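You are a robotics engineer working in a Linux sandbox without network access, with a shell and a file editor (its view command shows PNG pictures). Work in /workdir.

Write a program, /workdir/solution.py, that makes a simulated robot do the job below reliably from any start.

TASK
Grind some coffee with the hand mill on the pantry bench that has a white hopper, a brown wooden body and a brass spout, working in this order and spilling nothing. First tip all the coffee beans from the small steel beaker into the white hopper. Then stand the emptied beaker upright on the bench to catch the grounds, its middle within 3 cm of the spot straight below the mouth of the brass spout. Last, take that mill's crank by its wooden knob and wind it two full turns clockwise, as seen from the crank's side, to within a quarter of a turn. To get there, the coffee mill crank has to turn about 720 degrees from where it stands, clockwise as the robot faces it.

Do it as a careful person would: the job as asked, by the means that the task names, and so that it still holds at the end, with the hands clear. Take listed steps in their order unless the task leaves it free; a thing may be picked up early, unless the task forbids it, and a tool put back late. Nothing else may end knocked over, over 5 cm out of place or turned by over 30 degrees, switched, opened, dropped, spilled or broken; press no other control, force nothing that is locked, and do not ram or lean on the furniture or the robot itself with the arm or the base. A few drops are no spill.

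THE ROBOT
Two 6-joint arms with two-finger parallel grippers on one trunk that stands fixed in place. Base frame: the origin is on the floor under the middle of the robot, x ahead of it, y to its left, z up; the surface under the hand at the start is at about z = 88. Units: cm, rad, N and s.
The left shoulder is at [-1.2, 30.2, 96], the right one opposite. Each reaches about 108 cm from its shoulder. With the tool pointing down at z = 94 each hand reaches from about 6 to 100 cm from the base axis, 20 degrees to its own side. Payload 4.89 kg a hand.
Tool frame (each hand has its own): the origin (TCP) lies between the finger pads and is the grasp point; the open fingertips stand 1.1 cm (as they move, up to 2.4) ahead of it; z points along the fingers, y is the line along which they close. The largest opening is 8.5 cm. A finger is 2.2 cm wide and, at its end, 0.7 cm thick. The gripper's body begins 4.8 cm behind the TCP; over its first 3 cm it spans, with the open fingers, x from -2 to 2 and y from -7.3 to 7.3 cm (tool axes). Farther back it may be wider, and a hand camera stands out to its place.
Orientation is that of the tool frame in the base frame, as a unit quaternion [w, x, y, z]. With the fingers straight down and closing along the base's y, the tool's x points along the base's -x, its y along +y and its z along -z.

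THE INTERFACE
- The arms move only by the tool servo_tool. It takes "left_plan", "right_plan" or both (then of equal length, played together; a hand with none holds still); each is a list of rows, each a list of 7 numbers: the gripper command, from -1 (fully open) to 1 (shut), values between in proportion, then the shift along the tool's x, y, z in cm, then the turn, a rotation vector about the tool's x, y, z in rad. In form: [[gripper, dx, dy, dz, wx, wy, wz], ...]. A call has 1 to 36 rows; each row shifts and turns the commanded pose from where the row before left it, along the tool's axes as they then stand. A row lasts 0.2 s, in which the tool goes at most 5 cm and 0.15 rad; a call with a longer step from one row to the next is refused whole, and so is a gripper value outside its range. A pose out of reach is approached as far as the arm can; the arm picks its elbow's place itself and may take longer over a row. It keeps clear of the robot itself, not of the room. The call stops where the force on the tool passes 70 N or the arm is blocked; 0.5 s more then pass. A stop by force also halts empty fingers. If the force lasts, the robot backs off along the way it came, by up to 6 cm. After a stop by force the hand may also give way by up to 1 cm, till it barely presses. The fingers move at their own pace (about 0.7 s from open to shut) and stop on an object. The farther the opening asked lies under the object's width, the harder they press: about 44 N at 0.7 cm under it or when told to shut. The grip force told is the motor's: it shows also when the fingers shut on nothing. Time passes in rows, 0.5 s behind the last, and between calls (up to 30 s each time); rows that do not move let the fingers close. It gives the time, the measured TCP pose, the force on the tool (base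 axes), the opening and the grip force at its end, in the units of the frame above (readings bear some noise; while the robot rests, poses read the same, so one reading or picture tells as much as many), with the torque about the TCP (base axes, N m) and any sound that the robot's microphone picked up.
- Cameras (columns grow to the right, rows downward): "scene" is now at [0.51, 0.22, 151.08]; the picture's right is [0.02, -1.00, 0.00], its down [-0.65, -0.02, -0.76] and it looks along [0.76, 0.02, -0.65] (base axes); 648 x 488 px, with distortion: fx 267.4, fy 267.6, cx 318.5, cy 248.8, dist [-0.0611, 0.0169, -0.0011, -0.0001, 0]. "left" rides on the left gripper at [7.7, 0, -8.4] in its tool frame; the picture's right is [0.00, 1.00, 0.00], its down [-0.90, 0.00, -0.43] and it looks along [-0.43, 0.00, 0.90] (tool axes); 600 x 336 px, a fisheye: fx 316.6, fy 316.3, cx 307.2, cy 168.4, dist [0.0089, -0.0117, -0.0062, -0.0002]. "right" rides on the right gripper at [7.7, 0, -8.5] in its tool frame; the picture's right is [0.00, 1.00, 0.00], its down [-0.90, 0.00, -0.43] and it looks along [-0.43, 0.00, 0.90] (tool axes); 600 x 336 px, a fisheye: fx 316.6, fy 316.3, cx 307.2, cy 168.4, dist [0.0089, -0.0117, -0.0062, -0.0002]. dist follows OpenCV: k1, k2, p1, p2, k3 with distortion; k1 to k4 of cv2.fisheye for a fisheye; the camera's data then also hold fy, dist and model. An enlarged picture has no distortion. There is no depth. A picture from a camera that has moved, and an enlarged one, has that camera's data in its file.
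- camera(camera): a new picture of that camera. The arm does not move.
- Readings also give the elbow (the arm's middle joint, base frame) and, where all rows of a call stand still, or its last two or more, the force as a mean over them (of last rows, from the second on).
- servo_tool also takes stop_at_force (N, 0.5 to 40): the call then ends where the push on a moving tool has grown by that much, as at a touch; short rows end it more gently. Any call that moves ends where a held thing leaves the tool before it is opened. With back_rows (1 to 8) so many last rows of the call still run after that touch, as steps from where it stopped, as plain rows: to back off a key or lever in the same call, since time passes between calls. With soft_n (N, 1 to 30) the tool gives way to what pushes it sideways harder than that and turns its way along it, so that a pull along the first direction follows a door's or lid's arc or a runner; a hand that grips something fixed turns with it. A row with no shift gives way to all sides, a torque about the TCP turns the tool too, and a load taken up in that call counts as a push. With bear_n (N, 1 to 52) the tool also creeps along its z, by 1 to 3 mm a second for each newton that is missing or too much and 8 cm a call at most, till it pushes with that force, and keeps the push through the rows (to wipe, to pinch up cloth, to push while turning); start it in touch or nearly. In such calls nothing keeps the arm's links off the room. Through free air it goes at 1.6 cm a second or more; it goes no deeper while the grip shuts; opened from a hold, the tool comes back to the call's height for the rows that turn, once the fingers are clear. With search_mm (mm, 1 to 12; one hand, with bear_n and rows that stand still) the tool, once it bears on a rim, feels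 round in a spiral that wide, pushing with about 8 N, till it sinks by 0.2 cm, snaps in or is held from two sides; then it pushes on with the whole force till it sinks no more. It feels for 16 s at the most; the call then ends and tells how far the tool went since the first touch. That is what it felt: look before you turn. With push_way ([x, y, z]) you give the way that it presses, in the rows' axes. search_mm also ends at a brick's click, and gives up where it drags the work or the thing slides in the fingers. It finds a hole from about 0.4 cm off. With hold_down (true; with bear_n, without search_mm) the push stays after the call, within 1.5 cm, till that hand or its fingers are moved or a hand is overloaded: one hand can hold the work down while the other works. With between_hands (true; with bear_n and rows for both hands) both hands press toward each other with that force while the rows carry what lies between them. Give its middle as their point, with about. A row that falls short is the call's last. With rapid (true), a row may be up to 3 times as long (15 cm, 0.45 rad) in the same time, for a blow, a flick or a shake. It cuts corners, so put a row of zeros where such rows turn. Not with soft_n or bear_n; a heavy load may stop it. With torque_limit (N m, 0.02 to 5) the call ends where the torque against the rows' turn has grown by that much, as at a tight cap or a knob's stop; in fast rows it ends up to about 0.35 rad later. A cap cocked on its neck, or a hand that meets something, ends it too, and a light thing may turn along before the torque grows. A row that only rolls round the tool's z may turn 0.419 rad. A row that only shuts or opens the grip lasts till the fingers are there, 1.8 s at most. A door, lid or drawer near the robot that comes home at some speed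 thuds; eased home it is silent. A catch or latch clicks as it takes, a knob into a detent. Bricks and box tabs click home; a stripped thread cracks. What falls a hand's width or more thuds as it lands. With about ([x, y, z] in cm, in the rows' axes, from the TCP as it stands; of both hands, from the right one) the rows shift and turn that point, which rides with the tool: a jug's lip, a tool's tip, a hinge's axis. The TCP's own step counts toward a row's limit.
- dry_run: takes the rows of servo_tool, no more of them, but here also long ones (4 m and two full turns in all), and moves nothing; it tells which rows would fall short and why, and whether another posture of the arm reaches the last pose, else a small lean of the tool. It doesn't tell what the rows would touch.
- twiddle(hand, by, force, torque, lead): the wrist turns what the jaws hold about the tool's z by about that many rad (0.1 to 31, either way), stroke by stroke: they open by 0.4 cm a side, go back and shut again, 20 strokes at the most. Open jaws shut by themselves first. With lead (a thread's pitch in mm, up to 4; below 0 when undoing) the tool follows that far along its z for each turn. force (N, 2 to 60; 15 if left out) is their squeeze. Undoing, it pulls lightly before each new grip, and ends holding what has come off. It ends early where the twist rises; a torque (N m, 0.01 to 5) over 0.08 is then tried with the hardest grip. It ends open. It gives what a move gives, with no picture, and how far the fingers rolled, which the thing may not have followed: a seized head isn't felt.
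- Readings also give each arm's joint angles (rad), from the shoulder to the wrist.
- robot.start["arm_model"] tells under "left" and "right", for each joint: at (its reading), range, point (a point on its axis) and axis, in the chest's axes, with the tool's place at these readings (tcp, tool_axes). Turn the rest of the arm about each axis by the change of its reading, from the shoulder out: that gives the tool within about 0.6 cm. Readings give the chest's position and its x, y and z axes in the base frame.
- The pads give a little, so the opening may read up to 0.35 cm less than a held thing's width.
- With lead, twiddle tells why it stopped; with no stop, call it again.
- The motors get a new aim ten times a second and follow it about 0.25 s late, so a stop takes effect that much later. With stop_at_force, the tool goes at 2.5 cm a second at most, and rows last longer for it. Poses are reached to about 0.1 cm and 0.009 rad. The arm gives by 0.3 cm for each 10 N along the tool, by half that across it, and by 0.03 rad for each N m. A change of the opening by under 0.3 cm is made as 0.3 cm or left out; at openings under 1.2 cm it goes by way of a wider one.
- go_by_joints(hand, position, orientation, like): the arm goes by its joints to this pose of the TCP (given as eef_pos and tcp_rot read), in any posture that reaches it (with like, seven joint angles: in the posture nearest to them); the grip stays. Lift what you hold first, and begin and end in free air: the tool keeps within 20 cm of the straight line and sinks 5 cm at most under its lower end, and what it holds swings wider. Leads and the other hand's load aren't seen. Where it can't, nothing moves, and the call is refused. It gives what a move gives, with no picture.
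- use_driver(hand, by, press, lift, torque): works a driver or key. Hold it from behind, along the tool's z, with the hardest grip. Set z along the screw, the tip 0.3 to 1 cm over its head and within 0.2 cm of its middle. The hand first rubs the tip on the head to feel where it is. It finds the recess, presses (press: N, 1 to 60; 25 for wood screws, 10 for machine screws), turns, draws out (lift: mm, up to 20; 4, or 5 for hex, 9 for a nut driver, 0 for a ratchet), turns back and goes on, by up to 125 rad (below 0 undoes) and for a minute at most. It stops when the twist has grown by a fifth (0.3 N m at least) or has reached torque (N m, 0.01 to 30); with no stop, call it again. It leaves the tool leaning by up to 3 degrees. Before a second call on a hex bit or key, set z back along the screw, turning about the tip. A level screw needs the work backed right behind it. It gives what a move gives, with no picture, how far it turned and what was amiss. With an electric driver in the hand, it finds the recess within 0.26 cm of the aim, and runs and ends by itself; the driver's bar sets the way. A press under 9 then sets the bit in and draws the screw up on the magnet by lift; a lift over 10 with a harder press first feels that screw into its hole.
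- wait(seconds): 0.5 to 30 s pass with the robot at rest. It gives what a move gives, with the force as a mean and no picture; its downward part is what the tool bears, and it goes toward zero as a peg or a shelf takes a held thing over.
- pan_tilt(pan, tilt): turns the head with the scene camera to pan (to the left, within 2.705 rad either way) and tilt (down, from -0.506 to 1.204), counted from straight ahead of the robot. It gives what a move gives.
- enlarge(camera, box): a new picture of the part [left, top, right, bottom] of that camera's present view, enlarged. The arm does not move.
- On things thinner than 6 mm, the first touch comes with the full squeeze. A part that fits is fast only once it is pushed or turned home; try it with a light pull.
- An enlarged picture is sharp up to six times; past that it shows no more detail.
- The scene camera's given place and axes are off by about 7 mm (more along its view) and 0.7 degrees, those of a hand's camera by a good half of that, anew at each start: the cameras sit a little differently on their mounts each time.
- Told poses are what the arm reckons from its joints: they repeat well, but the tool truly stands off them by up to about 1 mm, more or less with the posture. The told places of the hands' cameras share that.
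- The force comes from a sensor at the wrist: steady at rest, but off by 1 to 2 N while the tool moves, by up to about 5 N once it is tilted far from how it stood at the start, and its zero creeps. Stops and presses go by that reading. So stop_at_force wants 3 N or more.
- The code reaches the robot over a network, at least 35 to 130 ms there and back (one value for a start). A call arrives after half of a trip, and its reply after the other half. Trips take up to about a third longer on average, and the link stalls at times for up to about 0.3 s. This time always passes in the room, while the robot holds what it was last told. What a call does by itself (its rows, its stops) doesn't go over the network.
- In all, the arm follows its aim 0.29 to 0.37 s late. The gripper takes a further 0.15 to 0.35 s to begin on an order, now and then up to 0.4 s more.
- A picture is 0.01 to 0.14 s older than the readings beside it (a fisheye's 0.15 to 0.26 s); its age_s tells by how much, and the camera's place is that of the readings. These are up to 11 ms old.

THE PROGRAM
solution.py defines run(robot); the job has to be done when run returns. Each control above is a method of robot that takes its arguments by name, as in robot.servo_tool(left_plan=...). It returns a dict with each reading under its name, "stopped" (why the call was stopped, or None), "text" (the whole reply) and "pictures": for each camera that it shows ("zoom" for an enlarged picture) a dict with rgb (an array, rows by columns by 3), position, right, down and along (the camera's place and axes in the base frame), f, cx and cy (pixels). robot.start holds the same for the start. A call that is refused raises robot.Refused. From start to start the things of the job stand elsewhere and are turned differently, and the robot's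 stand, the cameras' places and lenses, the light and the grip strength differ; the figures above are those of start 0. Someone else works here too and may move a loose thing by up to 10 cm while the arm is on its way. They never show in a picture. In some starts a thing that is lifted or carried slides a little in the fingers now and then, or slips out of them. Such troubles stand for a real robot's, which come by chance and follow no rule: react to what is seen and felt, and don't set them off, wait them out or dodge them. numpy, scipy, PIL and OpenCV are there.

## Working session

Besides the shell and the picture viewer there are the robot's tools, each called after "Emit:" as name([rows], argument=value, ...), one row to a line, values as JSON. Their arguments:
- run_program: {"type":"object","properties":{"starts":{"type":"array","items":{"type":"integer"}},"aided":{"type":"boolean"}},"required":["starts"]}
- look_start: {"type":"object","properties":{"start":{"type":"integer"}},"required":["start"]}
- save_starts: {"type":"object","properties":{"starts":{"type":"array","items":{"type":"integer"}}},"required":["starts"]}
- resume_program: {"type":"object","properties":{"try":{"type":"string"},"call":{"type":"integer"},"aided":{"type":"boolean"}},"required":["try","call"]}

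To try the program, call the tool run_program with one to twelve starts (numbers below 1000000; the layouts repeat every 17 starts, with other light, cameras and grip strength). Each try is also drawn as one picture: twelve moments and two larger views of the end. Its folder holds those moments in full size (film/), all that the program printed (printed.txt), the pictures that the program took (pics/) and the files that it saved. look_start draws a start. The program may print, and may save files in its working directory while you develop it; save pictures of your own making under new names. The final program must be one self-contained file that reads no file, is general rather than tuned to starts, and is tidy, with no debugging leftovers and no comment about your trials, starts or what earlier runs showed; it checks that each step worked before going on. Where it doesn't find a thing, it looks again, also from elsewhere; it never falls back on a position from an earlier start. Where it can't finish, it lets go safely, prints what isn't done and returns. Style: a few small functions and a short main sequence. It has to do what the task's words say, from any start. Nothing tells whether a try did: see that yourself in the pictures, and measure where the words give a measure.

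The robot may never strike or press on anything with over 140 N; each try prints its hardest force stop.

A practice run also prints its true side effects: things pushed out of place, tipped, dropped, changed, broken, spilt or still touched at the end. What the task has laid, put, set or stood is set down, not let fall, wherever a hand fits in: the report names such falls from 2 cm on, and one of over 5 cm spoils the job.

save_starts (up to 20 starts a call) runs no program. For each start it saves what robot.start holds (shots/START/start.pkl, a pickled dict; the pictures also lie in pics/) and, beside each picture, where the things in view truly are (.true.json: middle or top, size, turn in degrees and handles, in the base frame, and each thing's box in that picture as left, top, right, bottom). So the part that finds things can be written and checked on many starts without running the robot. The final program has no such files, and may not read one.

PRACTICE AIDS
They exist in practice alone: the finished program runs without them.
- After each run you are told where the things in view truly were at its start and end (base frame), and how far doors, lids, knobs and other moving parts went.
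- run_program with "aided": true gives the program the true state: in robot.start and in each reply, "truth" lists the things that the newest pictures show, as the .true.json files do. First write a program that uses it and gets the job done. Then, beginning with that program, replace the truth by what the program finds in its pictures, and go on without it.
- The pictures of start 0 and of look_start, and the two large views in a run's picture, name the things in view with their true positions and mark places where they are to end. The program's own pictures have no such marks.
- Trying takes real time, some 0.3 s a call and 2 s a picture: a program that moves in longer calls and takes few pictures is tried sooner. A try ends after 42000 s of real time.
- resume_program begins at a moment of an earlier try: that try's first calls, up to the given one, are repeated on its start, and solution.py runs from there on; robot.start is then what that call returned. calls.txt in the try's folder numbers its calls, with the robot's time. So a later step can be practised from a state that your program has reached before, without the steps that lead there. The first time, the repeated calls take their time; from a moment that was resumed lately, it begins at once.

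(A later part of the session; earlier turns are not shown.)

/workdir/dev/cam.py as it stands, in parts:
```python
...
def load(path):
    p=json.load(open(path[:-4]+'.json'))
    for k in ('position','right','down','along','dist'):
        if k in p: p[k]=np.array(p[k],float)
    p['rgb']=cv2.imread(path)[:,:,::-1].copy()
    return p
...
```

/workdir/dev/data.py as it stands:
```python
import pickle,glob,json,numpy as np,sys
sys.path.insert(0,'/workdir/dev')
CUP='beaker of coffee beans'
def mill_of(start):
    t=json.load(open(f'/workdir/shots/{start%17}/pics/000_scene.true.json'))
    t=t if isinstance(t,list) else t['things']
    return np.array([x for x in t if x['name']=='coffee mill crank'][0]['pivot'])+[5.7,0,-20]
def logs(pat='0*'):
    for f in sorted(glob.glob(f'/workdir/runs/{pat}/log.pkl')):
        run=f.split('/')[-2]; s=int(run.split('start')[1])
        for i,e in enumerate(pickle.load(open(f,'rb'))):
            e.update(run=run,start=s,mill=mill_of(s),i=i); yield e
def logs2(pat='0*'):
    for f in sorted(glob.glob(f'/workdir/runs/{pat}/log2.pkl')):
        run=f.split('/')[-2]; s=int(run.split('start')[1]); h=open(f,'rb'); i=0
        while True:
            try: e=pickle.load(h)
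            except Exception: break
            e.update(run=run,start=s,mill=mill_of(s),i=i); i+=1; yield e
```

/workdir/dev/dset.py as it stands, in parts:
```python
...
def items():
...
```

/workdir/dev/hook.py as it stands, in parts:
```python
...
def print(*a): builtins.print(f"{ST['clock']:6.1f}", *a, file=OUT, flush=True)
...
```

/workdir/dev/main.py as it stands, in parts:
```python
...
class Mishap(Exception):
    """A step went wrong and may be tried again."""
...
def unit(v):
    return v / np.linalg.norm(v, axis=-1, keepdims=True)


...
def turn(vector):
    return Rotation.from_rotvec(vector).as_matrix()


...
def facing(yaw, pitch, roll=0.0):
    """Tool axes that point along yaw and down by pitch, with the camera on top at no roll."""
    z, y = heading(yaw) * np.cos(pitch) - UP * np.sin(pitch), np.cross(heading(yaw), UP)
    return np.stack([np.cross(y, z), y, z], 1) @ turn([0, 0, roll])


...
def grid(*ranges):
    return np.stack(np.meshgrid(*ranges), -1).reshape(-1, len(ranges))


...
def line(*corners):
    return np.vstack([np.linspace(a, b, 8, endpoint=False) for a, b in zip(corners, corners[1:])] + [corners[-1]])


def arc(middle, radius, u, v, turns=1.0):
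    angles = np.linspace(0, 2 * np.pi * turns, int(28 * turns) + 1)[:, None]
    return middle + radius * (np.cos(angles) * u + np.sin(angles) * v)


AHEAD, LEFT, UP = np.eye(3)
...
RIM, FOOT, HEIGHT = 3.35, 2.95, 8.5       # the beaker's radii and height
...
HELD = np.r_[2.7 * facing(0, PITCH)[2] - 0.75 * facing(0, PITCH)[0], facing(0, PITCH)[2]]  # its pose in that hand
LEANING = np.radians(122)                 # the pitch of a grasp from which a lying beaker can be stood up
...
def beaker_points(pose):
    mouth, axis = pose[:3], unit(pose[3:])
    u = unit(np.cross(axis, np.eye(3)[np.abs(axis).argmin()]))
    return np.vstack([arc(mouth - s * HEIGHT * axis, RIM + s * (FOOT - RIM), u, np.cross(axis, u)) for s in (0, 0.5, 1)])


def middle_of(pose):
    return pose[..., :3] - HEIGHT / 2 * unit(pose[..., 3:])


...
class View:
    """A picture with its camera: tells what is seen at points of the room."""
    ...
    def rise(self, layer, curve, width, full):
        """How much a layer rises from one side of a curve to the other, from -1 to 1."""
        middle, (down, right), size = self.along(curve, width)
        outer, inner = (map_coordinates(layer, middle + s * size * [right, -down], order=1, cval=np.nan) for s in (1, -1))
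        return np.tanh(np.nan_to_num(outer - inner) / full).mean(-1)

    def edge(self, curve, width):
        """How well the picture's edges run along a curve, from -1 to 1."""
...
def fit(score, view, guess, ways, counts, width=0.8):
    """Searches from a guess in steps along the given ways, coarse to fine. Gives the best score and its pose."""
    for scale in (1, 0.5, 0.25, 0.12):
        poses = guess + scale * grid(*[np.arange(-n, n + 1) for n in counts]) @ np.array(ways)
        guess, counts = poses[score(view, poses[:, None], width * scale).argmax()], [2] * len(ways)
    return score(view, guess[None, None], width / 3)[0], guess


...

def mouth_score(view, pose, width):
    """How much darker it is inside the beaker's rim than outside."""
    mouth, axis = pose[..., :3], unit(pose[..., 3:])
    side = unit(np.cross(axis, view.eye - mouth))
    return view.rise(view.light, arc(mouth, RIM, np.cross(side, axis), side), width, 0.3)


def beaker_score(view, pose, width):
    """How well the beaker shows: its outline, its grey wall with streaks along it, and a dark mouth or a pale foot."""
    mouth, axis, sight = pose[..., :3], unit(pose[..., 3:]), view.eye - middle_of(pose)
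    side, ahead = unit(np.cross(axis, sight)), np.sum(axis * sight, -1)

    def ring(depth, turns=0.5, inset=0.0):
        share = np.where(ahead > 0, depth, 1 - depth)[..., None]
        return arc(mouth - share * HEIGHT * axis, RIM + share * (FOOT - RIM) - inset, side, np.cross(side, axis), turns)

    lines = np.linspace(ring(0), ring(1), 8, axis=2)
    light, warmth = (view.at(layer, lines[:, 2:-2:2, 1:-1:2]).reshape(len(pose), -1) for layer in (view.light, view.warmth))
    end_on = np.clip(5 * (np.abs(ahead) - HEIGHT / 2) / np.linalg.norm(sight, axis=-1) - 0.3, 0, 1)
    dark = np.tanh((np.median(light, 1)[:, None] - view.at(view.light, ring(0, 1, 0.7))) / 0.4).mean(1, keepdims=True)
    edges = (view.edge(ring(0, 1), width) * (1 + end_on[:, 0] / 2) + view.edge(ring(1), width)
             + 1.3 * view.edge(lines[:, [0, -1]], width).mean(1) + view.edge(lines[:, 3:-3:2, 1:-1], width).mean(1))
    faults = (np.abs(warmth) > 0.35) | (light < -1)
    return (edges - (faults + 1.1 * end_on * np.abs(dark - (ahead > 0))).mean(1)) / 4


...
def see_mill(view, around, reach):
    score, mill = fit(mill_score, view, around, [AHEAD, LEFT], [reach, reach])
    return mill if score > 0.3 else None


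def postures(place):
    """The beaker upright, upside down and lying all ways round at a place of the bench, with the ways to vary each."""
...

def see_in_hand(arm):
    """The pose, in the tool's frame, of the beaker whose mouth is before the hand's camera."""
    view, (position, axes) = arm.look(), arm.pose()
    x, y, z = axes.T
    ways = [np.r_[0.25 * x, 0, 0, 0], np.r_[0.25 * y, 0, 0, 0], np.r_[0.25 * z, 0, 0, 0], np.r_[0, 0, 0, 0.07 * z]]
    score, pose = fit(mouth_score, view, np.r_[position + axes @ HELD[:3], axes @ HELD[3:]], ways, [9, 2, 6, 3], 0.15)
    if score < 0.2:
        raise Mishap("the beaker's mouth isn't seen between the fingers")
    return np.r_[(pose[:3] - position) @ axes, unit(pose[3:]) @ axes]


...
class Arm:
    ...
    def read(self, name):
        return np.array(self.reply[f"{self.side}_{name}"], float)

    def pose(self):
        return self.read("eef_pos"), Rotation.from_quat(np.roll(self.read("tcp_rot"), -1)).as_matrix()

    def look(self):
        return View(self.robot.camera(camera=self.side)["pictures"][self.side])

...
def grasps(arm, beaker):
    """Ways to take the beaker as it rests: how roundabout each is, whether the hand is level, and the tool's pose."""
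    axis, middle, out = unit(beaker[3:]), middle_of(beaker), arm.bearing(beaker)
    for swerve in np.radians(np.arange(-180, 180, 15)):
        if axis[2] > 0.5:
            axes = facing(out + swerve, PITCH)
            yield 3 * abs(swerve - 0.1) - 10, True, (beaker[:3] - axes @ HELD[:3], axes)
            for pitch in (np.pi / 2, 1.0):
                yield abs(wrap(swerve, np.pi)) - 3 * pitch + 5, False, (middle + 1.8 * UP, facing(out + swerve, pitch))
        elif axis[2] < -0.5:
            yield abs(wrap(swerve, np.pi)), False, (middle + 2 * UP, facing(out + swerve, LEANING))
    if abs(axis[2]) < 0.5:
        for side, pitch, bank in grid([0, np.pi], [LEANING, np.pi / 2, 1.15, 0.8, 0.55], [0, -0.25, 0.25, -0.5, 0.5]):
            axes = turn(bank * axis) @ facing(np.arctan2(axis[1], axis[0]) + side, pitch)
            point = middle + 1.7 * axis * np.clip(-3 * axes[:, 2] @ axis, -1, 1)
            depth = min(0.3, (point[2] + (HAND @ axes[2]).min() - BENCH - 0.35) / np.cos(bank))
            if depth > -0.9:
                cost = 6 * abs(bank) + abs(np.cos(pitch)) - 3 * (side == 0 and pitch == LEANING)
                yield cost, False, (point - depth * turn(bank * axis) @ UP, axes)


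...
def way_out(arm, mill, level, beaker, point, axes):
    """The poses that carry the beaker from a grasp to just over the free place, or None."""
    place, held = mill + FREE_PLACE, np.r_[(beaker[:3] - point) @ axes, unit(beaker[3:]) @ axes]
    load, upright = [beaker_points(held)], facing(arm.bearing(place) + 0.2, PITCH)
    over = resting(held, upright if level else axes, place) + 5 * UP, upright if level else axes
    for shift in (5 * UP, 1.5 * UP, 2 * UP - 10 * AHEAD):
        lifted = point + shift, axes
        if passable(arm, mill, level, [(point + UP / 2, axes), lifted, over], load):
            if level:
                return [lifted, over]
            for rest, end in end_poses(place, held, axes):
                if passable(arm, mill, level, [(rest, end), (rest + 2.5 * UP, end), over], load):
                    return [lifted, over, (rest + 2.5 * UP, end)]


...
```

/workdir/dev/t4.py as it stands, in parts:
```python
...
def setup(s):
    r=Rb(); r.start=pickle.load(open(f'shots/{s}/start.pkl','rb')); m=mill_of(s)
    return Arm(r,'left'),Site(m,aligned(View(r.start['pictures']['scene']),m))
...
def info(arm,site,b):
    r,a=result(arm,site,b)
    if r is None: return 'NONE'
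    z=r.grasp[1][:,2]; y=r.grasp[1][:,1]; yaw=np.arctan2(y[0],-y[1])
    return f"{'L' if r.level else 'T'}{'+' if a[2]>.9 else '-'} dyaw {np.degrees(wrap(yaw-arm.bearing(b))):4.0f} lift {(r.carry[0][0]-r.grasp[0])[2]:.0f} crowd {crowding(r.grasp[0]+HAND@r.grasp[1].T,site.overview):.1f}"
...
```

View /workdir/pics/a.png

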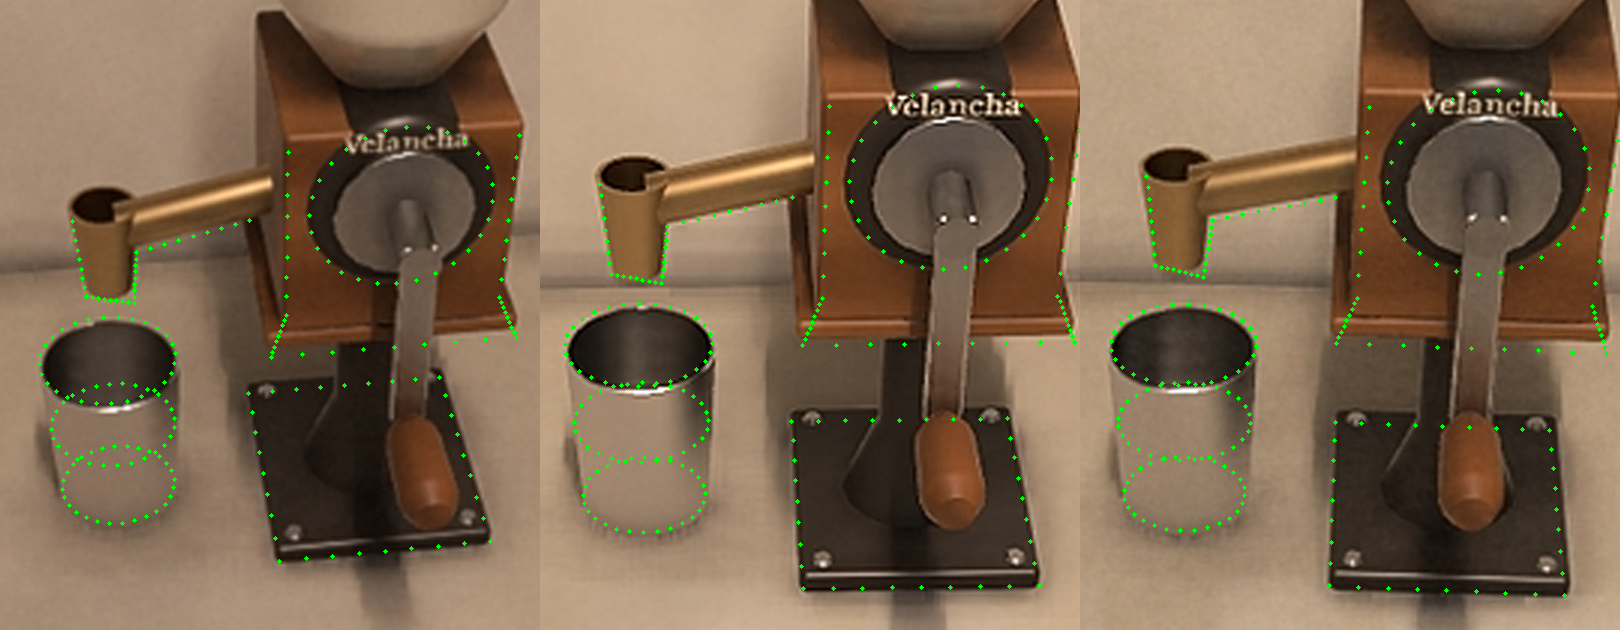

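```bash
cd /workdir && cat > dev/t9.py <<'EOF'
import sys; sys.path.insert(0,'dev')
from data import *; from main import *
np.set_printoptions(precision=2,suppress=True,linewidth=200)
V=[]
for e in logs('010*'):
    if e['tag'] in('mill','crank','high'): V.append((e['tag'],View(e['pic']),e['mill']))
for e in logs2('01[456]*'):
    if e['tag'] in('survey','run'): V.append(('hover',View(e['pic']),e['mill']))
    if e['cam']=='zoom' and e['clock']<100: V.append(('zoom',View(e['pic']),e['mill']))
for s in range(17): V.append(('scene',View(pickle.load(open(f'shots/{s}/start.pkl','rb'))['pictures']['scene']),mill_of(s)))
V=[(t,v,m,see_mill(v,m,4)) for t,v,m in V]; V=[x for x in V if x[3] is not None]
P0=dict(ff=-6.3,fb=6.7,fw=5.4,fz0=.4,fz1=.4,bx=-4.5,bw=4.9,lx=-5.2,lw=5.7,lz=12.7,rx=-4.8,rz=20,rr=4,sy0=14.1,sy1=13.8,sz=13,sx=0,sy2=11.6,sy3=11.3,sz3=15.3,sz4=16.6)
def mk(p):
    g=type('o',(),p)
    foot=line([g.ff,g.fw,g.fz0],[g.ff,-g.fw,g.fz0],[g.fb,-g.fw,g.fz1],[g.fb,g.fw,g.fz1],[g.ff,g.fw,g.fz0])
    body=line([g.bx,g.bw,23],[g.bx,g.bw,14.5],[g.lx,g.lw,g.lz],[g.lx,-g.lw,g.lz],[g.bx,-g.bw,14.5],[g.bx,-g.bw,23])
    spout=line([0,g.sy0,17.3],[g.sx,g.sy1,g.sz],[-.8,g.sy2,g.sz],[0,g.sy3,g.sz3],[0,6,g.sz4])
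    def sc(view,mill,width):
        edges=[(view.light,foot,.4),(view.warmth,body,-.2),(view.warmth,spout,-.2),(view.warmth,arc([g.rx,0,g.rz],g.rr,UP,LEFT),.2)]
        return sum(w*view.rise(l,mill+c,width,.5) for l,c,w in edges)
    return sc
G=grid(np.arange(-4,5)*.2,np.arange(-2,3)*.2,[0])
def total(p):
    sc=mk(p); R=[]
    for t,v,m,f in V:
        s=sc(v,(f+G)[:,None],.15); R.append([s.max(),*(f+G[s.argmax()]-m)[:2]])
    return np.array(R)
def rep(p):
    R=total(p); T=np.array([x[0] for x in V])
    for t in sorted(set(T)): print(t,(T==t).sum(),R[T==t].mean(0),R[T==t].std(0))
rep(P0); p=dict(P0); best=total(p)[:,0].mean()
for step in (.4,.2,.2,.1):
    for k in p:
        if k in('rz',): continue
        for d in (step,-step):
            q={**p,k:round(p[k]+d,2)}; s=total(q)[:,0].mean()
            if s>best: p,best=q,s; break
print(p); rep(p)
EOF
OMP_NUM_THREADS=1 python3 dev/t9.py &
cat > dev/t10.py <<'EOF'
import sys; sys.path.insert(0,'dev')
from data import *; from main import *
np.set_printoptions(precision=2,suppress=True,linewidth=200)
def rim(view,pose):
    mouth, axis = pose[..., :3], unit(pose[..., 3:]); side = unit(np.cross(axis, view.eye - mouth)); return arc(mouth, RIM, np.cross(side, axis), side)
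S={'old':mouth_score,'both':lambda v,p,w:(mouth_score(v,p,w)+v.edge(rim(v,p),w))/2,'edge':lambda v,p,w:v.edge(rim(v,p),w)}
E=[e for e in logs('01[02]*') if e['tag'] in('held','up','roll75','roll100','rolled','emptied','low') and abs(e['R'][2,2])<.9]+[e for e in logs2('01[56]*') if e['tag']=='see_in_hand']
R={}
for e in E:
    t=e['truth'].get(CUP)
    if not t: continue
    v=View(e['pic']); T=e['R']; x,y,z=T.T
    ways = [np.r_[0.25 * x, 0, 0, 0], np.r_[0.25 * y, 0, 0, 0], np.r_[0.25 * z, 0, 0, 0], np.r_[0, 0, 0, 0.07 * z]]
    for k,f in S.items():
        s,p=fit(f,v,np.r_[e['p']+T@HELD[:3],T@HELD[3:]],ways,[9,2,6,3],.15)
        R.setdefault(k,[]).append([s,*(T.T@(middle_of(p)-t['centre'])),np.degrees(np.arccos(unit(p[3:])[2]))-t['tilt']])
for k,r in R.items(): r=np.array(r); print(k,len(r),'mean',r.mean(0),'sd',r.std(0),'min',r.min(0),'max',r.max(0))
EOF
OMP_NUM_THREADS=1 python3 dev/t10.py; wait
```

```text
crank 11 [0.49 0.   0.23] [0.06 0.41 0.21]
high 12 [ 0.42  0.01 -0.04] [0.04 0.47 0.32]
hover 8 [0.38 0.33 0.09] [0.01 0.48 0.32]
mill 12 [ 0.37 -0.08  0.22] [0.02 0.41 0.36]
scene 17 [ 0.52  0.79 -0.06] [0.03 1.18 0.85]
zoom 11 [ 0.42  0.93 -0.08] [0.04 0.96 0.69]
{'ff': -6.5, 'fb': 7.1, 'fw': 5.6, 'fz0': 0.2, 'fz1': 0.4, 'bx': -4.2, 'bw': 5.1, 'lx': -4.9, 'lw': 5.9, 'lz': 12.7, 'rx': -4.9, 'rz': 20, 'rr': 4, 'sy0': 14.1, 'sy1': 13.5, 'sz': 13, 'sx': -0.4, 'sy2': 12.0, 'sy3': 11.3, 'sz3': 15.3, 'sz4': 16.5}
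crank 11 [0.52 0.27 0.23] [0.05 0.42 0.21]
high 12 [ 0.46  0.23 -0.17] [0.05 0.47 0.39]
hover 8 [0.41 0.4  0.02] [0.02 0.57 0.36]
mill 12 [ 0.39 -0.07  0.08] [0.02 0.41 0.31]
scene 17 [ 0.56  1.   -0.06] [0.02 1.2  0.85]
zoom 11 [ 0.51  1.35 -0.08] [0.04 0.95 0.69]
old 164 mean [ 0.88 -0.08 -0.02  0.17  0.57] sd [0.11 0.26 0.17 0.4  1.36] min [ 0.51 -0.66 -0.49 -0.72 -1.55] max [ 1.    0.37  0.37  0.78 10.05]
both 164 mean [ 0.91 -0.08 -0.02  0.18  0.36] sd [0.08 0.27 0.16 0.42 0.66] min [ 0.67 -0.66 -0.49 -0.77 -2.49] max [1.   0.37 0.37 0.83 2.  ]
edge 164 mean [ 0.94 -0.06 -0.02  0.11  0.34] sd [0.06 0.27 0.16 0.45 0.88] min [ 0.75 -0.65 -0.48 -0.99 -2.49] max [0.99 0.42 0.38 0.85 3.47]
```

```bash
cd /workdir && python3 - <<'EOF'
s=open('dev/main.py').read()
a=s.index("def mouth_score("); b=s.index("def beaker_score(")
s=s[:a]+'''def mouth_score(view, pose, width):
    """How well the beaker's rim shows, with the inside darker than the outside."""
    mouth, axis = pose[..., :3], unit(pose[..., 3:])
    side = unit(np.cross(axis, view.eye - mouth))
    rim = arc(mouth, RIM, np.cross(side, axis), side)
    return (view.rise(view.light, rim, width, 0.3) + view.edge(rim, width)) / 2


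'''+s[b:]
s=s.replace("    if score < 0.2:\n        raise Mishap(\"the beaker's mouth","    if score < 0.45:\n        raise Mishap(\"the beaker's mouth")
open('dev/main.py','w').write(s)
EOF
cat > dev/t11.py <<'EOF'
import sys; sys.path.insert(0,'dev')
from t4 import *
from multiprocessing import Pool
S={s:setup(s) for s in (0,3,5,9,10,13)}
def one(k):
    rng=np.random.default_rng(k); arm,site=S[rng.choice(list(S))]
    while True:
        rel=np.array([rng.normal(-12,7),rng.normal(10,8),0]); ps=[g for g,w in postures(site.mill+rel)]; u=rng.random()
        g=ps[0] if u<.25 else ps[1] if u<.29 else ps[2+rng.integers(24)]
        P=beaker_points(g)-site.mill
        if not ((np.abs(P[:,0])<6.5)&(np.abs(P[:,1])<5.5)&(P[:,2]<4)).any() and not(abs(rel[0])<8 and abs(rel[1])<7): break
    t=time.time(); i=info(arm,site,g); return rel[:2].round(0),'U' if g[5]>.9 else 'D' if g[5]<-.9 else round(np.degrees(np.arctan2(g[4],g[3]))),i,time.time()-t,site.mill[0]
if __name__=='__main__':
    with Pool(2) as P: R=P.map(one,range(800))
    X=[r for r in R if r[2]=='NONE']; print(len(X)/len(R),'direct',np.mean([r[2][1]=='+' for r in R]),'max t',max(r[3] for r in R))
    print(' '.join(f'{int(r[0][0])},{int(r[0][1])}:{r[1]}' for r in sorted(X,key=lambda r:r[0][1])))
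EOF
OMP_NUM_THREADS=1 python3 dev/t11.py
python3 - <<'EOF'
s=open('/workdir/dev/main.py').read()
s=s.replace('''        for side, pitch, bank in grid([0, np.pi], [LEANING, np.pi / 2, 1.15, 0.8, 0.55], [0, -0.25, 0.25, -0.5, 0.5]):
            axes = turn(bank * axis) @ facing(np.arctan2(axis[1], axis[0]) + side, pitch)
''','''        for side, pitch, bank in grid([0, np.pi], [LEANING, *np.arange(0.5, 2, 0.18)], np.arange(-0.64, 0.65, 0.16)):
            axes = turn(bank * axis) @ facing(np.arctan2(axis[1], axis[0]) + side, pitch)
''').replace("(5 * UP, 1.5 * UP, 2 * UP - 10 * AHEAD)","(5 * UP, 1.5 * UP, 0.7 * UP - 10 * AHEAD)")
open('/workdir/dev/main.py','w').write(s)
EOF
OMP_NUM_THREADS=1 python3 dev/t11.py
```

```text
0.08375 direct 0.6 max t 0.18220973014831543
-5,-16:-30 3,-15:0 0,-10:180 -10,-9:-165 -11,-7:U -11,-7:U -9,-7:U -11,-5:U -15,-5:105 -14,-2:U -13,-1:-30 -10,-1:U -10,0:U -13,0:U -14,1:U -12,1:-150 -12,2:U -13,2:U -11,2:0 -13,2:45 -11,3:-105 -15,3:D -15,3:U -15,3:D -16,3:U -12,3:U -15,3:U -13,3:45 -13,3:U -15,4:U -13,4:U -12,5:U -14,5:-135 -9,6:-120 -13,6:-150 -10,6:U -10,7:U -10,7:30 -9,7:U -11,8:-30 -8,9:U 13,9:150 -7,9:-135 9,9:D -7,10:45 0,10:U -7,10:105 -4,10:-90 -8,10:135 1,11:90 -8,11:-45 9,11:-165 -7,11:-60 -1,11:150 1,11:30 -4,11:45 -4,12:-135 2,12:15 -3,12:-150 0,13:180 -1,13:-135 7,14:75 4,14:15 4,14:165 0,15:15 -2,15:-135 2,18:-135
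0.0575 direct 0.635 max t 0.514901876449585
-5,-16:-30 3,-15:0 0,-10:180 -10,-9:-165 -11,-7:U -11,-7:U -9,-7:U -11,-5:U -14,-2:U -13,-1:-30 -10,-1:U -10,0:U -13,0:U -12,1:-150 -12,2:U -11,2:0 -13,2:45 -13,3:45 -13,4:15 -14,5:-135 -9,6:-120 -13,6:-150 -10,6:U -10,7:U -9,7:U -8,9:U 13,9:150 9,9:D -7,10:45 0,10:U -7,10:105 -4,10:-90 -8,10:135 1,11:90 -8,11:-45 9,11:-165 -7,11:-60 1,11:30 -4,11:45 -4,12:-135 2,12:15 -3,12:-150 -1,13:-135 7,14:75 4,14:15 -2,15:-135
```

```bash
cd /workdir && ls && ls dev && cat -n dev/main.py | sed -n 1,360p
```

```text
dev
pics
runs
shots
solution.py
start0
aided1.py
aided2.py
aided3.py
an1.py
an2.py
base.py
brief.sh
cam.py
data.py
drops.py
dset.pkl
dset.py
hook.py
kin.py
labels.txt
main.py
main_v1.py
main_v2.py
mont.py
s2.py
see.py
show.py
show2.py
t1.py
t10.py
t11.py
t2.py
t3.py
t4.py
t5.py
t6.pkl
t6.py
t7.py
t8.py
t9.py
     1	"""Grinds coffee: tips the beans into the hopper, stands the beaker under the spout and winds the crank twice round.
     2	
     3	The left hand works the beaker, the right hand the crank. Lengths are in cm, angles in rad. `mill` is the point of the
     4	bench under the hopper. A beaker's pose is six numbers: the middle of its mouth, and its axis from foot to mouth.
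     5	"""
     6	from collections import namedtuple
     7	from contextlib import suppress
     8	
     9	import cv2
    10	import numpy as np
    11	from scipy.ndimage import map_coordinates
    12	from scipy.spatial.transform import Rotation
    13	
    14	
    15	class Mishap(Exception):
    16	    """A step went wrong and may be tried again."""
    17	
    18	
    19	class Unfinished(Exception):
    20	    """The job can't be taken further."""
    21	
    22	
    23	# ---------------------------------------------------------------- shapes
    24	
    25	def unit(v):
    26	    return v / np.linalg.norm(v, axis=-1, keepdims=True)
    27	
    28	
    29	def wrap(angle, span=2 * np.pi):
    30	    return (angle + span / 2) % span - span / 2
    31	
    32	
    33	def heading(yaw):
    34	    return np.array([np.cos(yaw), np.sin(yaw), 0])
    35	
    36	
    37	def turn(vector):
    38	    return Rotation.from_rotvec(vector).as_matrix()
    39	
    40	
    41	def turn_between(axes, goal):
    42	    return Rotation.from_matrix(axes.T @ goal).as_rotvec()
    43	
    44	
    45	def facing(yaw, pitch, roll=0.0):
    46	    """Tool axes that point along yaw and down by pitch, with the camera on top at no roll."""
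    47	    z, y = heading(yaw) * np.cos(pitch) - UP * np.sin(pitch), np.cross(heading(yaw), UP)
    48	    return np.stack([np.cross(y, z), y, z], 1) @ turn([0, 0, roll])
    49	
    50	
    51	def between(start, goal, shares):
    52	    way = turn_between(start[1], goal[1])
    53	    return [(start[0] + (goal[0] - start[0]) * share, start[1] @ turn(way * share)) for share in shares]
    54	
    55	
    56	def grid(*ranges):
    57	    return np.stack(np.meshgrid(*ranges), -1).reshape(-1, len(ranges))
    58	
    59	
    60	def block(*spans):
    61	    return grid(*[np.linspace(low, high, 2 + int((high - low) / 1.6)) for low, high in spans])
    62	
    63	
    64	def line(*corners):
    65	    return np.vstack([np.linspace(a, b, 8, endpoint=False) for a, b in zip(corners, corners[1:])] + [corners[-1]])
    66	
    67	
    68	def arc(middle, radius, u, v, turns=1.0):
    69	    angles = np.linspace(0, 2 * np.pi * turns, int(28 * turns) + 1)[:, None]
    70	    return middle + radius * (np.cos(angles) * u + np.sin(angles) * v)
    71	
    72	
    73	AHEAD, LEFT, UP = np.eye(3)
    74	BENCH = 88.0
    75	RIM, FOOT, HEIGHT = 3.35, 2.95, 8.5       # the beaker's radii and height
    76	HOPPER, HOPPER_RADIUS = 32 * UP, 5.8      # places on the mill count from `mill`
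    77	UNDER_SPOUT = 12.7 * LEFT
    78	HUB, CRANK = np.array([-13.2, 0, 20]), 8.5  # the knob's circle
    79	FREE_PLACE = np.array([-22, 9, 0])
    80	MILL_BOXES = np.array([
    81	    [[-6.5, -5.5, 0], [6.7, 5.5, 1]], [[-2.5, -2.5, 0], [2.5, 2.5, 13]], [[-5.8, -5.8, 12.4], [5.8, 5.8, 32]],
    82	    [[-9.5, -1.2, 10], [-5, 1.2, 22]], [[-15.6, -1.3, 10.2], [-9, 1.3, 12.8]], [[-1.5, 5, 13], [1.5, 14.2, 19]],
    83	    [[14, -99, 0], [99, 99, 99]]])        # foot, column, body and hopper, crank, knob, spout, the room behind
    84	HAND = np.vstack([grid([-1.1, 1.1], [-3.9, 3.9], [1.75]), grid([-1.1, 1.1], [-5, 5], [1.1, -0.5]),
    85	                  block((-1.9, 1.9), (-6.5, 6.5), (-5, -2.2)), block((-1.5, 1.5), (-7, 7), (-9, -4)),
    86	                  block((-5.6, 10), (-2.5, 2.5), (-13, -7.5)), *[arc(-z * UP, 4.3, AHEAD, LEFT)[::2] for z in range(13, 29, 2)]])
    87	PITCH = np.radians(12)                    # of the hand that holds the beaker upright
    88	HELD = np.r_[2.7 * facing(0, PITCH)[2] - 0.75 * facing(0, PITCH)[0], facing(0, PITCH)[2]]  # its pose in that hand
    89	LEANING = np.radians(122)                 # the pitch of a grasp from which a lying beaker can be stood up
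    90	LIKELY, PLAIN = 0.52, 0.62                # scores at which the beaker counts as seen
    91	OPEN, SHUT = -1, 1
    92	POUR, PLACE, WIND = "tipping the beans into the hopper", "standing the beaker under the spout", "winding the crank"
    93	
    94	
    95	def beaker_points(pose):
    96	    mouth, axis = pose[:3], unit(pose[3:])
    97	    u = unit(np.cross(axis, np.eye(3)[np.abs(axis).argmin()]))
    98	    return np.vstack([arc(mouth - s * HEIGHT * axis, RIM + s * (FOOT - RIM), u, np.cross(axis, u)) for s in (0, 0.5, 1)])
    99	
   100	
   101	def middle_of(pose):
   102	    return pose[..., :3] - HEIGHT / 2 * unit(pose[..., 3:])
   103	
   104	
   105	def upright_at(place):
   106	    return np.r_[place + HEIGHT * UP, UP]
   107	
   108	
   109	def knob_at(angle):
   110	    """The knob's place from the hub, at an angle clockwise from straight down."""
   111	    return CRANK * (np.sin(angle) * LEFT - np.cos(angle) * UP)
   112	
   113	
   114	# ---------------------------------------------------------------- seeing
   115	
   116	class View:
   117	    """A picture with its camera: tells what is seen at points of the room."""
   118	
   119	    def __init__(self, picture):
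   120	        self.camera = picture
   121	        self.eye = np.array(picture["position"], float)
   122	        self.axes = np.array([picture[key] for key in ("right", "down", "along")])
   123	        rgb = np.log(cv2.GaussianBlur(picture["rgb"].astype("f4"), (0, 0), 1) + 10)
   124	        light, warmth = rgb.mean(2), rgb[..., 0] - rgb[..., 2]
   125	        pale = light > np.median(light)
   126	        self.light, self.warmth = light - np.median(light[pale]), warmth - np.median(warmth[pale])
   127	        self.grain = {}
   128	
   129	    def pixels(self, points):
   130	        cam = self.camera
   131	        x, y, z = np.moveaxis((points - self.eye) @ self.axes.T, -1, 0)
   132	        r = np.hypot(x, y) + 1e-9
   133	        if cam.get("model") == "fisheye":
   134	            t, dist = np.minimum(np.arctan2(r, z), 1.5), cam["dist"]
   135	        else:
   136	            t, dist = np.minimum(r / np.maximum(z, 1e-6), 2), cam.get("dist", [0, 0])[:2]
   137	        scale = t * np.polyval([*dist[::-1], 1], t * t) / r
   138	        return np.stack([cam["cy"] + cam.get("fy", cam["f"]) * y * scale, cam["cx"] + cam["f"] * x * scale])
   139	
   140	    def at(self, layer, points):
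   141	        return map_coordinates(layer, self.pixels(points), order=1)
   142	
   143	    def along(self, curve, width):
   144	        """A curve's pieces in the picture: their middles, their directions, and how many pixels a width takes there."""
   145	        ends = self.pixels(curve)
   146	        way, size = np.diff(ends), width * self.camera["f"] / np.linalg.norm(curve[..., 1:, :] - self.eye, axis=-1)
   147	        return (ends[..., 1:] + ends[..., :-1]) / 2, way / (np.hypot(*way) + 1e-9), np.maximum(size, 1.2)
   148	
   149	    def rise(self, layer, curve, width, full):
   150	        """How much a layer rises from one side of a curve to the other, from -1 to 1."""
   151	        middle, (down, right), size = self.along(curve, width)
   152	        outer, inner = (map_coordinates(layer, middle + s * size * [right, -down], order=1, cval=np.nan) for s in (1, -1))
   153	        return np.tanh(np.nan_to_num(outer - inner) / full).mean(-1)
   154	
   155	    def edge(self, curve, width):
   156	        """How well the picture's edges run along a curve, from -1 to 1."""
   157	        middle, (down, right), size = self.along(curve, width)
   158	        blur = round(np.median(size)) / 2 + 0.1
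   159	        if blur not in self.grain:
   160	            dy, dx = np.gradient(self.light)
   161	            xx, yy, xy = (cv2.GaussianBlur(product, (0, 0), blur) for product in (dx * dx, dy * dy, dx * dy))
   162	            self.grain[blur] = (yy - xx + 2j * xy) / (xx + yy + 3e-4 / max(blur, 2))
   163	        return (map_coordinates(self.grain[blur], middle, order=1) * (right + 1j * down) ** 2).real.mean(-1)
   164	
   165	
   166	def fit(score, view, guess, ways, counts, width=0.8):
   167	    """Searches from a guess in steps along the given ways, coarse to fine. Gives the best score and its pose."""
   168	    for scale in (1, 0.5, 0.25, 0.12):
   169	        poses = guess + scale * grid(*[np.arange(-n, n + 1) for n in counts]) @ np.array(ways)
   170	        guess, counts = poses[score(view, poses[:, None], width * scale).argmax()], [2] * len(ways)
   171	    return score(view, guess[None, None], width / 3)[0], guess
   172	
   173	
   174	def mill_score(view, mill, width):
   175	    """How well the black foot, the brown body with its dark ring and the brass spout show at this place."""
   176	    foot = line([-6.3, 5.4, 0.4], [-6.3, -5.4, 0.4], [6.7, -5.4, 0.4], [6.7, 5.4, 0.4], [-6.3, 5.4, 0.4])
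   177	    body = line([-4.5, 4.9, 23], [-4.5, 4.9, 14.5], [-5.2, 5.7, 12.7], [-5.2, -5.7, 12.7], [-4.5, -4.9, 14.5], [-4.5, -4.9, 23])
   178	    spout = line([0, 14.1, 17.3], [0, 13.8, 13], [-0.8, 11.6, 13], [0, 11.3, 15.3], [0, 6, 16.6])
   179	    edges = [(view.light, foot, 0.4), (view.warmth, body, -0.2), (view.warmth, spout, -0.2),
   180	             (view.warmth, arc([-4.8, 0, 20], 4, UP, LEFT), 0.2)]
   181	    return sum(weight * view.rise(layer, mill + curve, width, 0.5) for layer, curve, weight in edges)
   182	
   183	
   184	def mouth_score(view, pose, width):
   185	    """How well the beaker's rim shows, with the inside darker than the outside."""
   186	    mouth, axis = pose[..., :3], unit(pose[..., 3:])
   187	    side = unit(np.cross(axis, view.eye - mouth))
   188	    rim = arc(mouth, RIM, np.cross(side, axis), side)
   189	    return (view.rise(view.light, rim, width, 0.3) + view.edge(rim, width)) / 2
   190	
   191	
   192	def beaker_score(view, pose, width):
   193	    """How well the beaker shows: its outline, its grey wall with streaks along it, and a dark mouth or a pale foot."""
   194	    mouth, axis, sight = pose[..., :3], unit(pose[..., 3:]), view.eye - middle_of(pose)
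   195	    side, ahead = unit(np.cross(axis, sight)), np.sum(axis * sight, -1)
   196	
   197	    def ring(depth, turns=0.5, inset=0.0):
   198	        share = np.where(ahead > 0, depth, 1 - depth)[..., None]
   199	        return arc(mouth - share * HEIGHT * axis, RIM + share * (FOOT - RIM) - inset, side, np.cross(side, axis), turns)
   200	
   201	    lines = np.linspace(ring(0), ring(1), 8, axis=2)
   202	    light, warmth = (view.at(layer, lines[:, 2:-2:2, 1:-1:2]).reshape(len(pose), -1) for layer in (view.light, view.warmth))
   203	    end_on = np.clip(5 * (np.abs(ahead) - HEIGHT / 2) / np.linalg.norm(sight, axis=-1) - 0.3, 0, 1)
   204	    dark = np.tanh((np.median(light, 1)[:, None] - view.at(view.light, ring(0, 1, 0.7))) / 0.4).mean(1, keepdims=True)
   205	    edges = (view.edge(ring(0, 1), width) * (1 + end_on[:, 0] / 2) + view.edge(ring(1), width)
   206	             + 1.3 * view.edge(lines[:, [0, -1]], width).mean(1) + view.edge(lines[:, 3:-3:2, 1:-1], width).mean(1))
   207	    faults = (np.abs(warmth) > 0.35) | (light < -1)
   208	    return (edges - (faults + 1.1 * end_on * np.abs(dark - (ahead > 0))).mean(1)) / 4
   209	
   210	
   211	def knob_score(view, pose, width):
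   212	    """How well the wooden knob and its steel arm show. A pose is the hub and the crank's angle."""
   213	    hub, way = pose[..., :3], knob_at(pose[..., 3:])
   214	    knob = hub + way + np.linspace(-1.5, 2, 5)[:, None] * AHEAD
   215	    side = unit(np.cross(AHEAD, view.eye - knob))
   216	    beside = np.maximum(*(view.at(view.warmth, knob + s * side) for s in (-2, 2)))
   217	    steel = hub + 4 * AHEAD + np.linspace(0.3, 0.7, 5)[:, None] * way
   218	    return (view.at(view.warmth, knob) - np.maximum(beside, 0) / 2 - np.abs(view.at(view.warmth, steel))).mean(-1)
   219	
   220	
   221	def see_mill(view, around, reach):
   222	    score, mill = fit(mill_score, view, around, [AHEAD, LEFT], [reach, reach])
   223	    return mill if score > 0.3 else None
   224	
   225	
   226	def postures(place):
   227	    """The beaker upright, upside down and lying all ways round at a place of the bench, with the ways to vary each."""
   228	    shifts = list(np.eye(6)[:2])
   229	    yield upright_at(place), shifts
   230	    yield np.r_[place, -UP], shifts
   231	    for yaw in np.radians(np.arange(0, 360, 15)):
   232	        axis, swivel = heading(yaw) + 0.05 * UP, 0.15 * heading(yaw + np.pi / 2)
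   233	        yield np.r_[place + (RIM + FOOT) / 2 * UP + HEIGHT / 2 * axis, axis], shifts + [np.r_[HEIGHT / 2 * swivel, swivel]]
   234	
   235	
   236	def see_beaker(view, expected, reach):
   237	    """The score and pose of what looks most like the beaker near an expected pose; close calls go to that posture."""
   238	    place = np.array([*middle_of(expected)[:2], BENCH])
   239	    fits = [fit(beaker_score, view, guess, ways, [reach, reach, 0][:len(ways)]) for guess, ways in postures(place)]
   240	    return max(fits, key=lambda found: found[0] + 0.06 * found[1][3:] @ expected[3:])
   241	
   242	
   243	def see_in_hand(arm):
   244	    """The pose, in the tool's frame, of the beaker whose mouth is before the hand's camera."""
   245	    view, (position, axes) = arm.look(), arm.pose()
   246	    x, y, z = axes.T
   247	    ways = [np.r_[0.25 * x, 0, 0, 0], np.r_[0.25 * y, 0, 0, 0], np.r_[0.25 * z, 0, 0, 0], np.r_[0, 0, 0, 0.07 * z]]
   248	    score, pose = fit(mouth_score, view, np.r_[position + axes @ HELD[:3], axes @ HELD[3:]], ways, [9, 2, 6, 3], 0.15)
   249	    if score < 0.45:
   250	        raise Mishap("the beaker's mouth isn't seen between the fingers")
   251	    return np.r_[(pose[:3] - position) @ axes, unit(pose[3:]) @ axes]
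   252	
   253	
   254	def holds_beans(arm):
   255	    """Whether the inside of the held beaker shows brown."""
   256	    held, view, (position, axes) = see_in_hand(arm), arm.look(), arm.pose()
   257	    inside = np.vstack([arc(held[:3], radius, LEFT, np.cross(held[3:], LEFT)) for radius in (0.8, 1.6, 2.4)])
   258	    return view.at(view.warmth, position + inside @ axes.T).mean() > 0.05
   259	
   260	
   261	# ---------------------------------------------------------------- moving
   262	
   263	class Arm:
   264	    def __init__(self, robot, side):
   265	        self.robot, self.side, self.sign = robot, side, 1 if side == "left" else -1
   266	        self.base = np.array([6, 42 * self.sign, 96])
   267	        self.reply, self.jaws, self.holding = robot.start, OPEN, False
   268	
   269	    def read(self, name):
   270	        return np.array(self.reply[f"{self.side}_{name}"], float)
   271	
   272	    def pose(self):
   273	        return self.read("eef_pos"), Rotation.from_quat(np.roll(self.read("tcp_rot"), -1)).as_matrix()
   274	
   275	    def look(self):
   276	        return View(self.robot.camera(camera=self.side)["pictures"][self.side])
   277	
   278	    def bearing(self, point):
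   279	        return np.arctan2(point[1] - self.base[1], point[0] - self.base[0])
   280	
   281	    def joints(self, position, axes, level):
   282	        """The joint angles for a pose, with the wrist turned over if the hand is to work level. None if it's awkward."""
   283	        wrist, flip = position - 24.2 * axes[:, 2] - self.base, -1 if level else 1
   284	        if np.hypot(*wrist[:2]) < 18:
   285	            return None
   286	        pan = np.arctan2(wrist[1], wrist[0]) + self.sign * np.arcsin(13.4 / np.hypot(*wrist[:2]))
   287	        out, side = heading(pan), heading(pan + np.pi / 2)
   288	        link = flip * unit(np.cross(axes[:, 2], side))
   289	        r, h = (wrist - 10 * link) @ out, (wrist - 10 * link)[2]
   290	        elbow = np.arccos(np.clip((r * r + h * h - 42.5 ** 2 - 39.2 ** 2) / (2 * 42.5 * 39.2), -1, 1))
   291	        lift = np.arctan2(r, h) - np.arctan2(39.2 * np.sin(elbow), 42.5 + 39.2 * np.cos(elbow))
   292	        bend = wrap(lift + elbow + np.arctan2(link[2], link @ out) - 1.8) + 1.8
   293	        swerve = np.arccos(-self.sign * axes[:, 2] @ side)
   294	        roll = self.sign * np.arctan2(np.cross(link, axes[:, 0]) @ axes[:, 2], -link @ axes[:, 0])
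   295	        in_range = 0.4 < elbow < 2.6 and -1 < bend < 4.3 and 0.45 < swerve < (2.35 if level else 2.6) and abs(roll) < 3
   296	        if in_range and self.base[2] + h > BENCH + 7.5:
   297	            return [float(q) for q in (-self.sign * pan, lift, 0, elbow, bend, flip * swerve, roll)]
   298	
   299	    def send(self, control, **arguments):
   300	        """Makes a call that moves, and raises Mishap unless it ends as asked."""
   301	        try:
   302	            self.reply = getattr(self.robot, control)(**arguments)
   303	        except self.robot.Refused as refusal:
   304	            raise Mishap(f"a move was refused: {refusal}") from None
   305	        stopped = self.reply["stopped"]
   306	        if self.holding and (self.read("opening") < self.holding - 0.8 or "left the tool" in (stopped or "")):
   307	            self.holding = False
   308	            raise Mishap(f"the {self.side} hand lost its hold")
   309	        if stopped and "stop_at_force" not in arguments:
   310	            raise Mishap(stopped)
   311	        return stopped
   312	
   313	    def follow(self, poses, start=None, **options):
   314	        """Goes through the poses, one a row. Tells whether a touch ended it."""
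   315	        for first in range(0, len(poses), 36):
   316	            path = [start or self.pose()] + poses[first:first + 36]
   317	            rows = [[self.jaws, *((b[0] - a[0]) @ a[1]).tolist(), *turn_between(a[1], b[1]).tolist()] for a, b in zip(path, path[1:])]
   318	            if self.send("servo_tool", **{f"{self.side}_plan": rows}, **options):
   319	                return True
   320	            if np.linalg.norm(self.pose()[0] - path[-1][0]) > 2:
   321	                raise Mishap(f"the {self.side} hand fell short of its aim")
   322	        return False
   323	
   324	    def move(self, position, axes=None, pace=3.0, **options):
   325	        """Goes straight to a pose, easing in and out, at up to `pace` cm a row."""
   326	        start = self.pose()
   327	        axes = start[1] if axes is None else axes
   328	        rows = max(np.linalg.norm(position - start[0]) / pace, np.linalg.norm(turn_between(start[1], axes)) / 0.13, 0.5)
   329	        shares = (1 - np.cos(np.linspace(0, np.pi, 1 + int(np.ceil(rows * np.pi / 2)))[1:])) / 2
   330	        return self.follow(between(start, (position, axes), shares), **options)
   331	
   332	    def swing(self, position, axes, level=True):
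   333	        orientation = np.roll(Rotation.from_matrix(axes).as_quat(), 1)
   334	        self.send("go_by_joints", hand=self.side, position=position.tolist(), orientation=orientation.tolist(),
   335	                  like=self.joints(position, axes, level))
   336	
   337	    def grip(self, jaws):
   338	        self.jaws, self.holding = jaws, False
   339	        self.send("servo_tool", **{f"{self.side}_plan": [[jaws, 0, 0, 0, 0, 0, 0]]})
   340	
   341	    def close_on(self, width):
   342	        self.grip(SHUT)
   343	        if abs(self.read("opening") - width) > 0.6:
   344	            raise Mishap(f"the {self.side} hand missed its hold")
   345	        self.holding = float(self.read("opening"))
   346	
   347	
   348	# ---------------------------------------------------------------- planning
   349	
   350	Site = namedtuple("Site", "mill overview")
   351	Route = namedtuple("Route", "level hover high near grasp carry")
   352	
   353	
   354	def hover_pose(arm, mill):
   355	    """A pose in free air before the mill, where the arm may change its posture."""
   356	    position = np.array([max(mill[0] - 26, 45), mill[1] + 14, BENCH + 44])
   357	    return position, facing(arm.bearing(position) + 0.15, PITCH)
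   358	
   359	
   360	def resting(held, axes, place):
```

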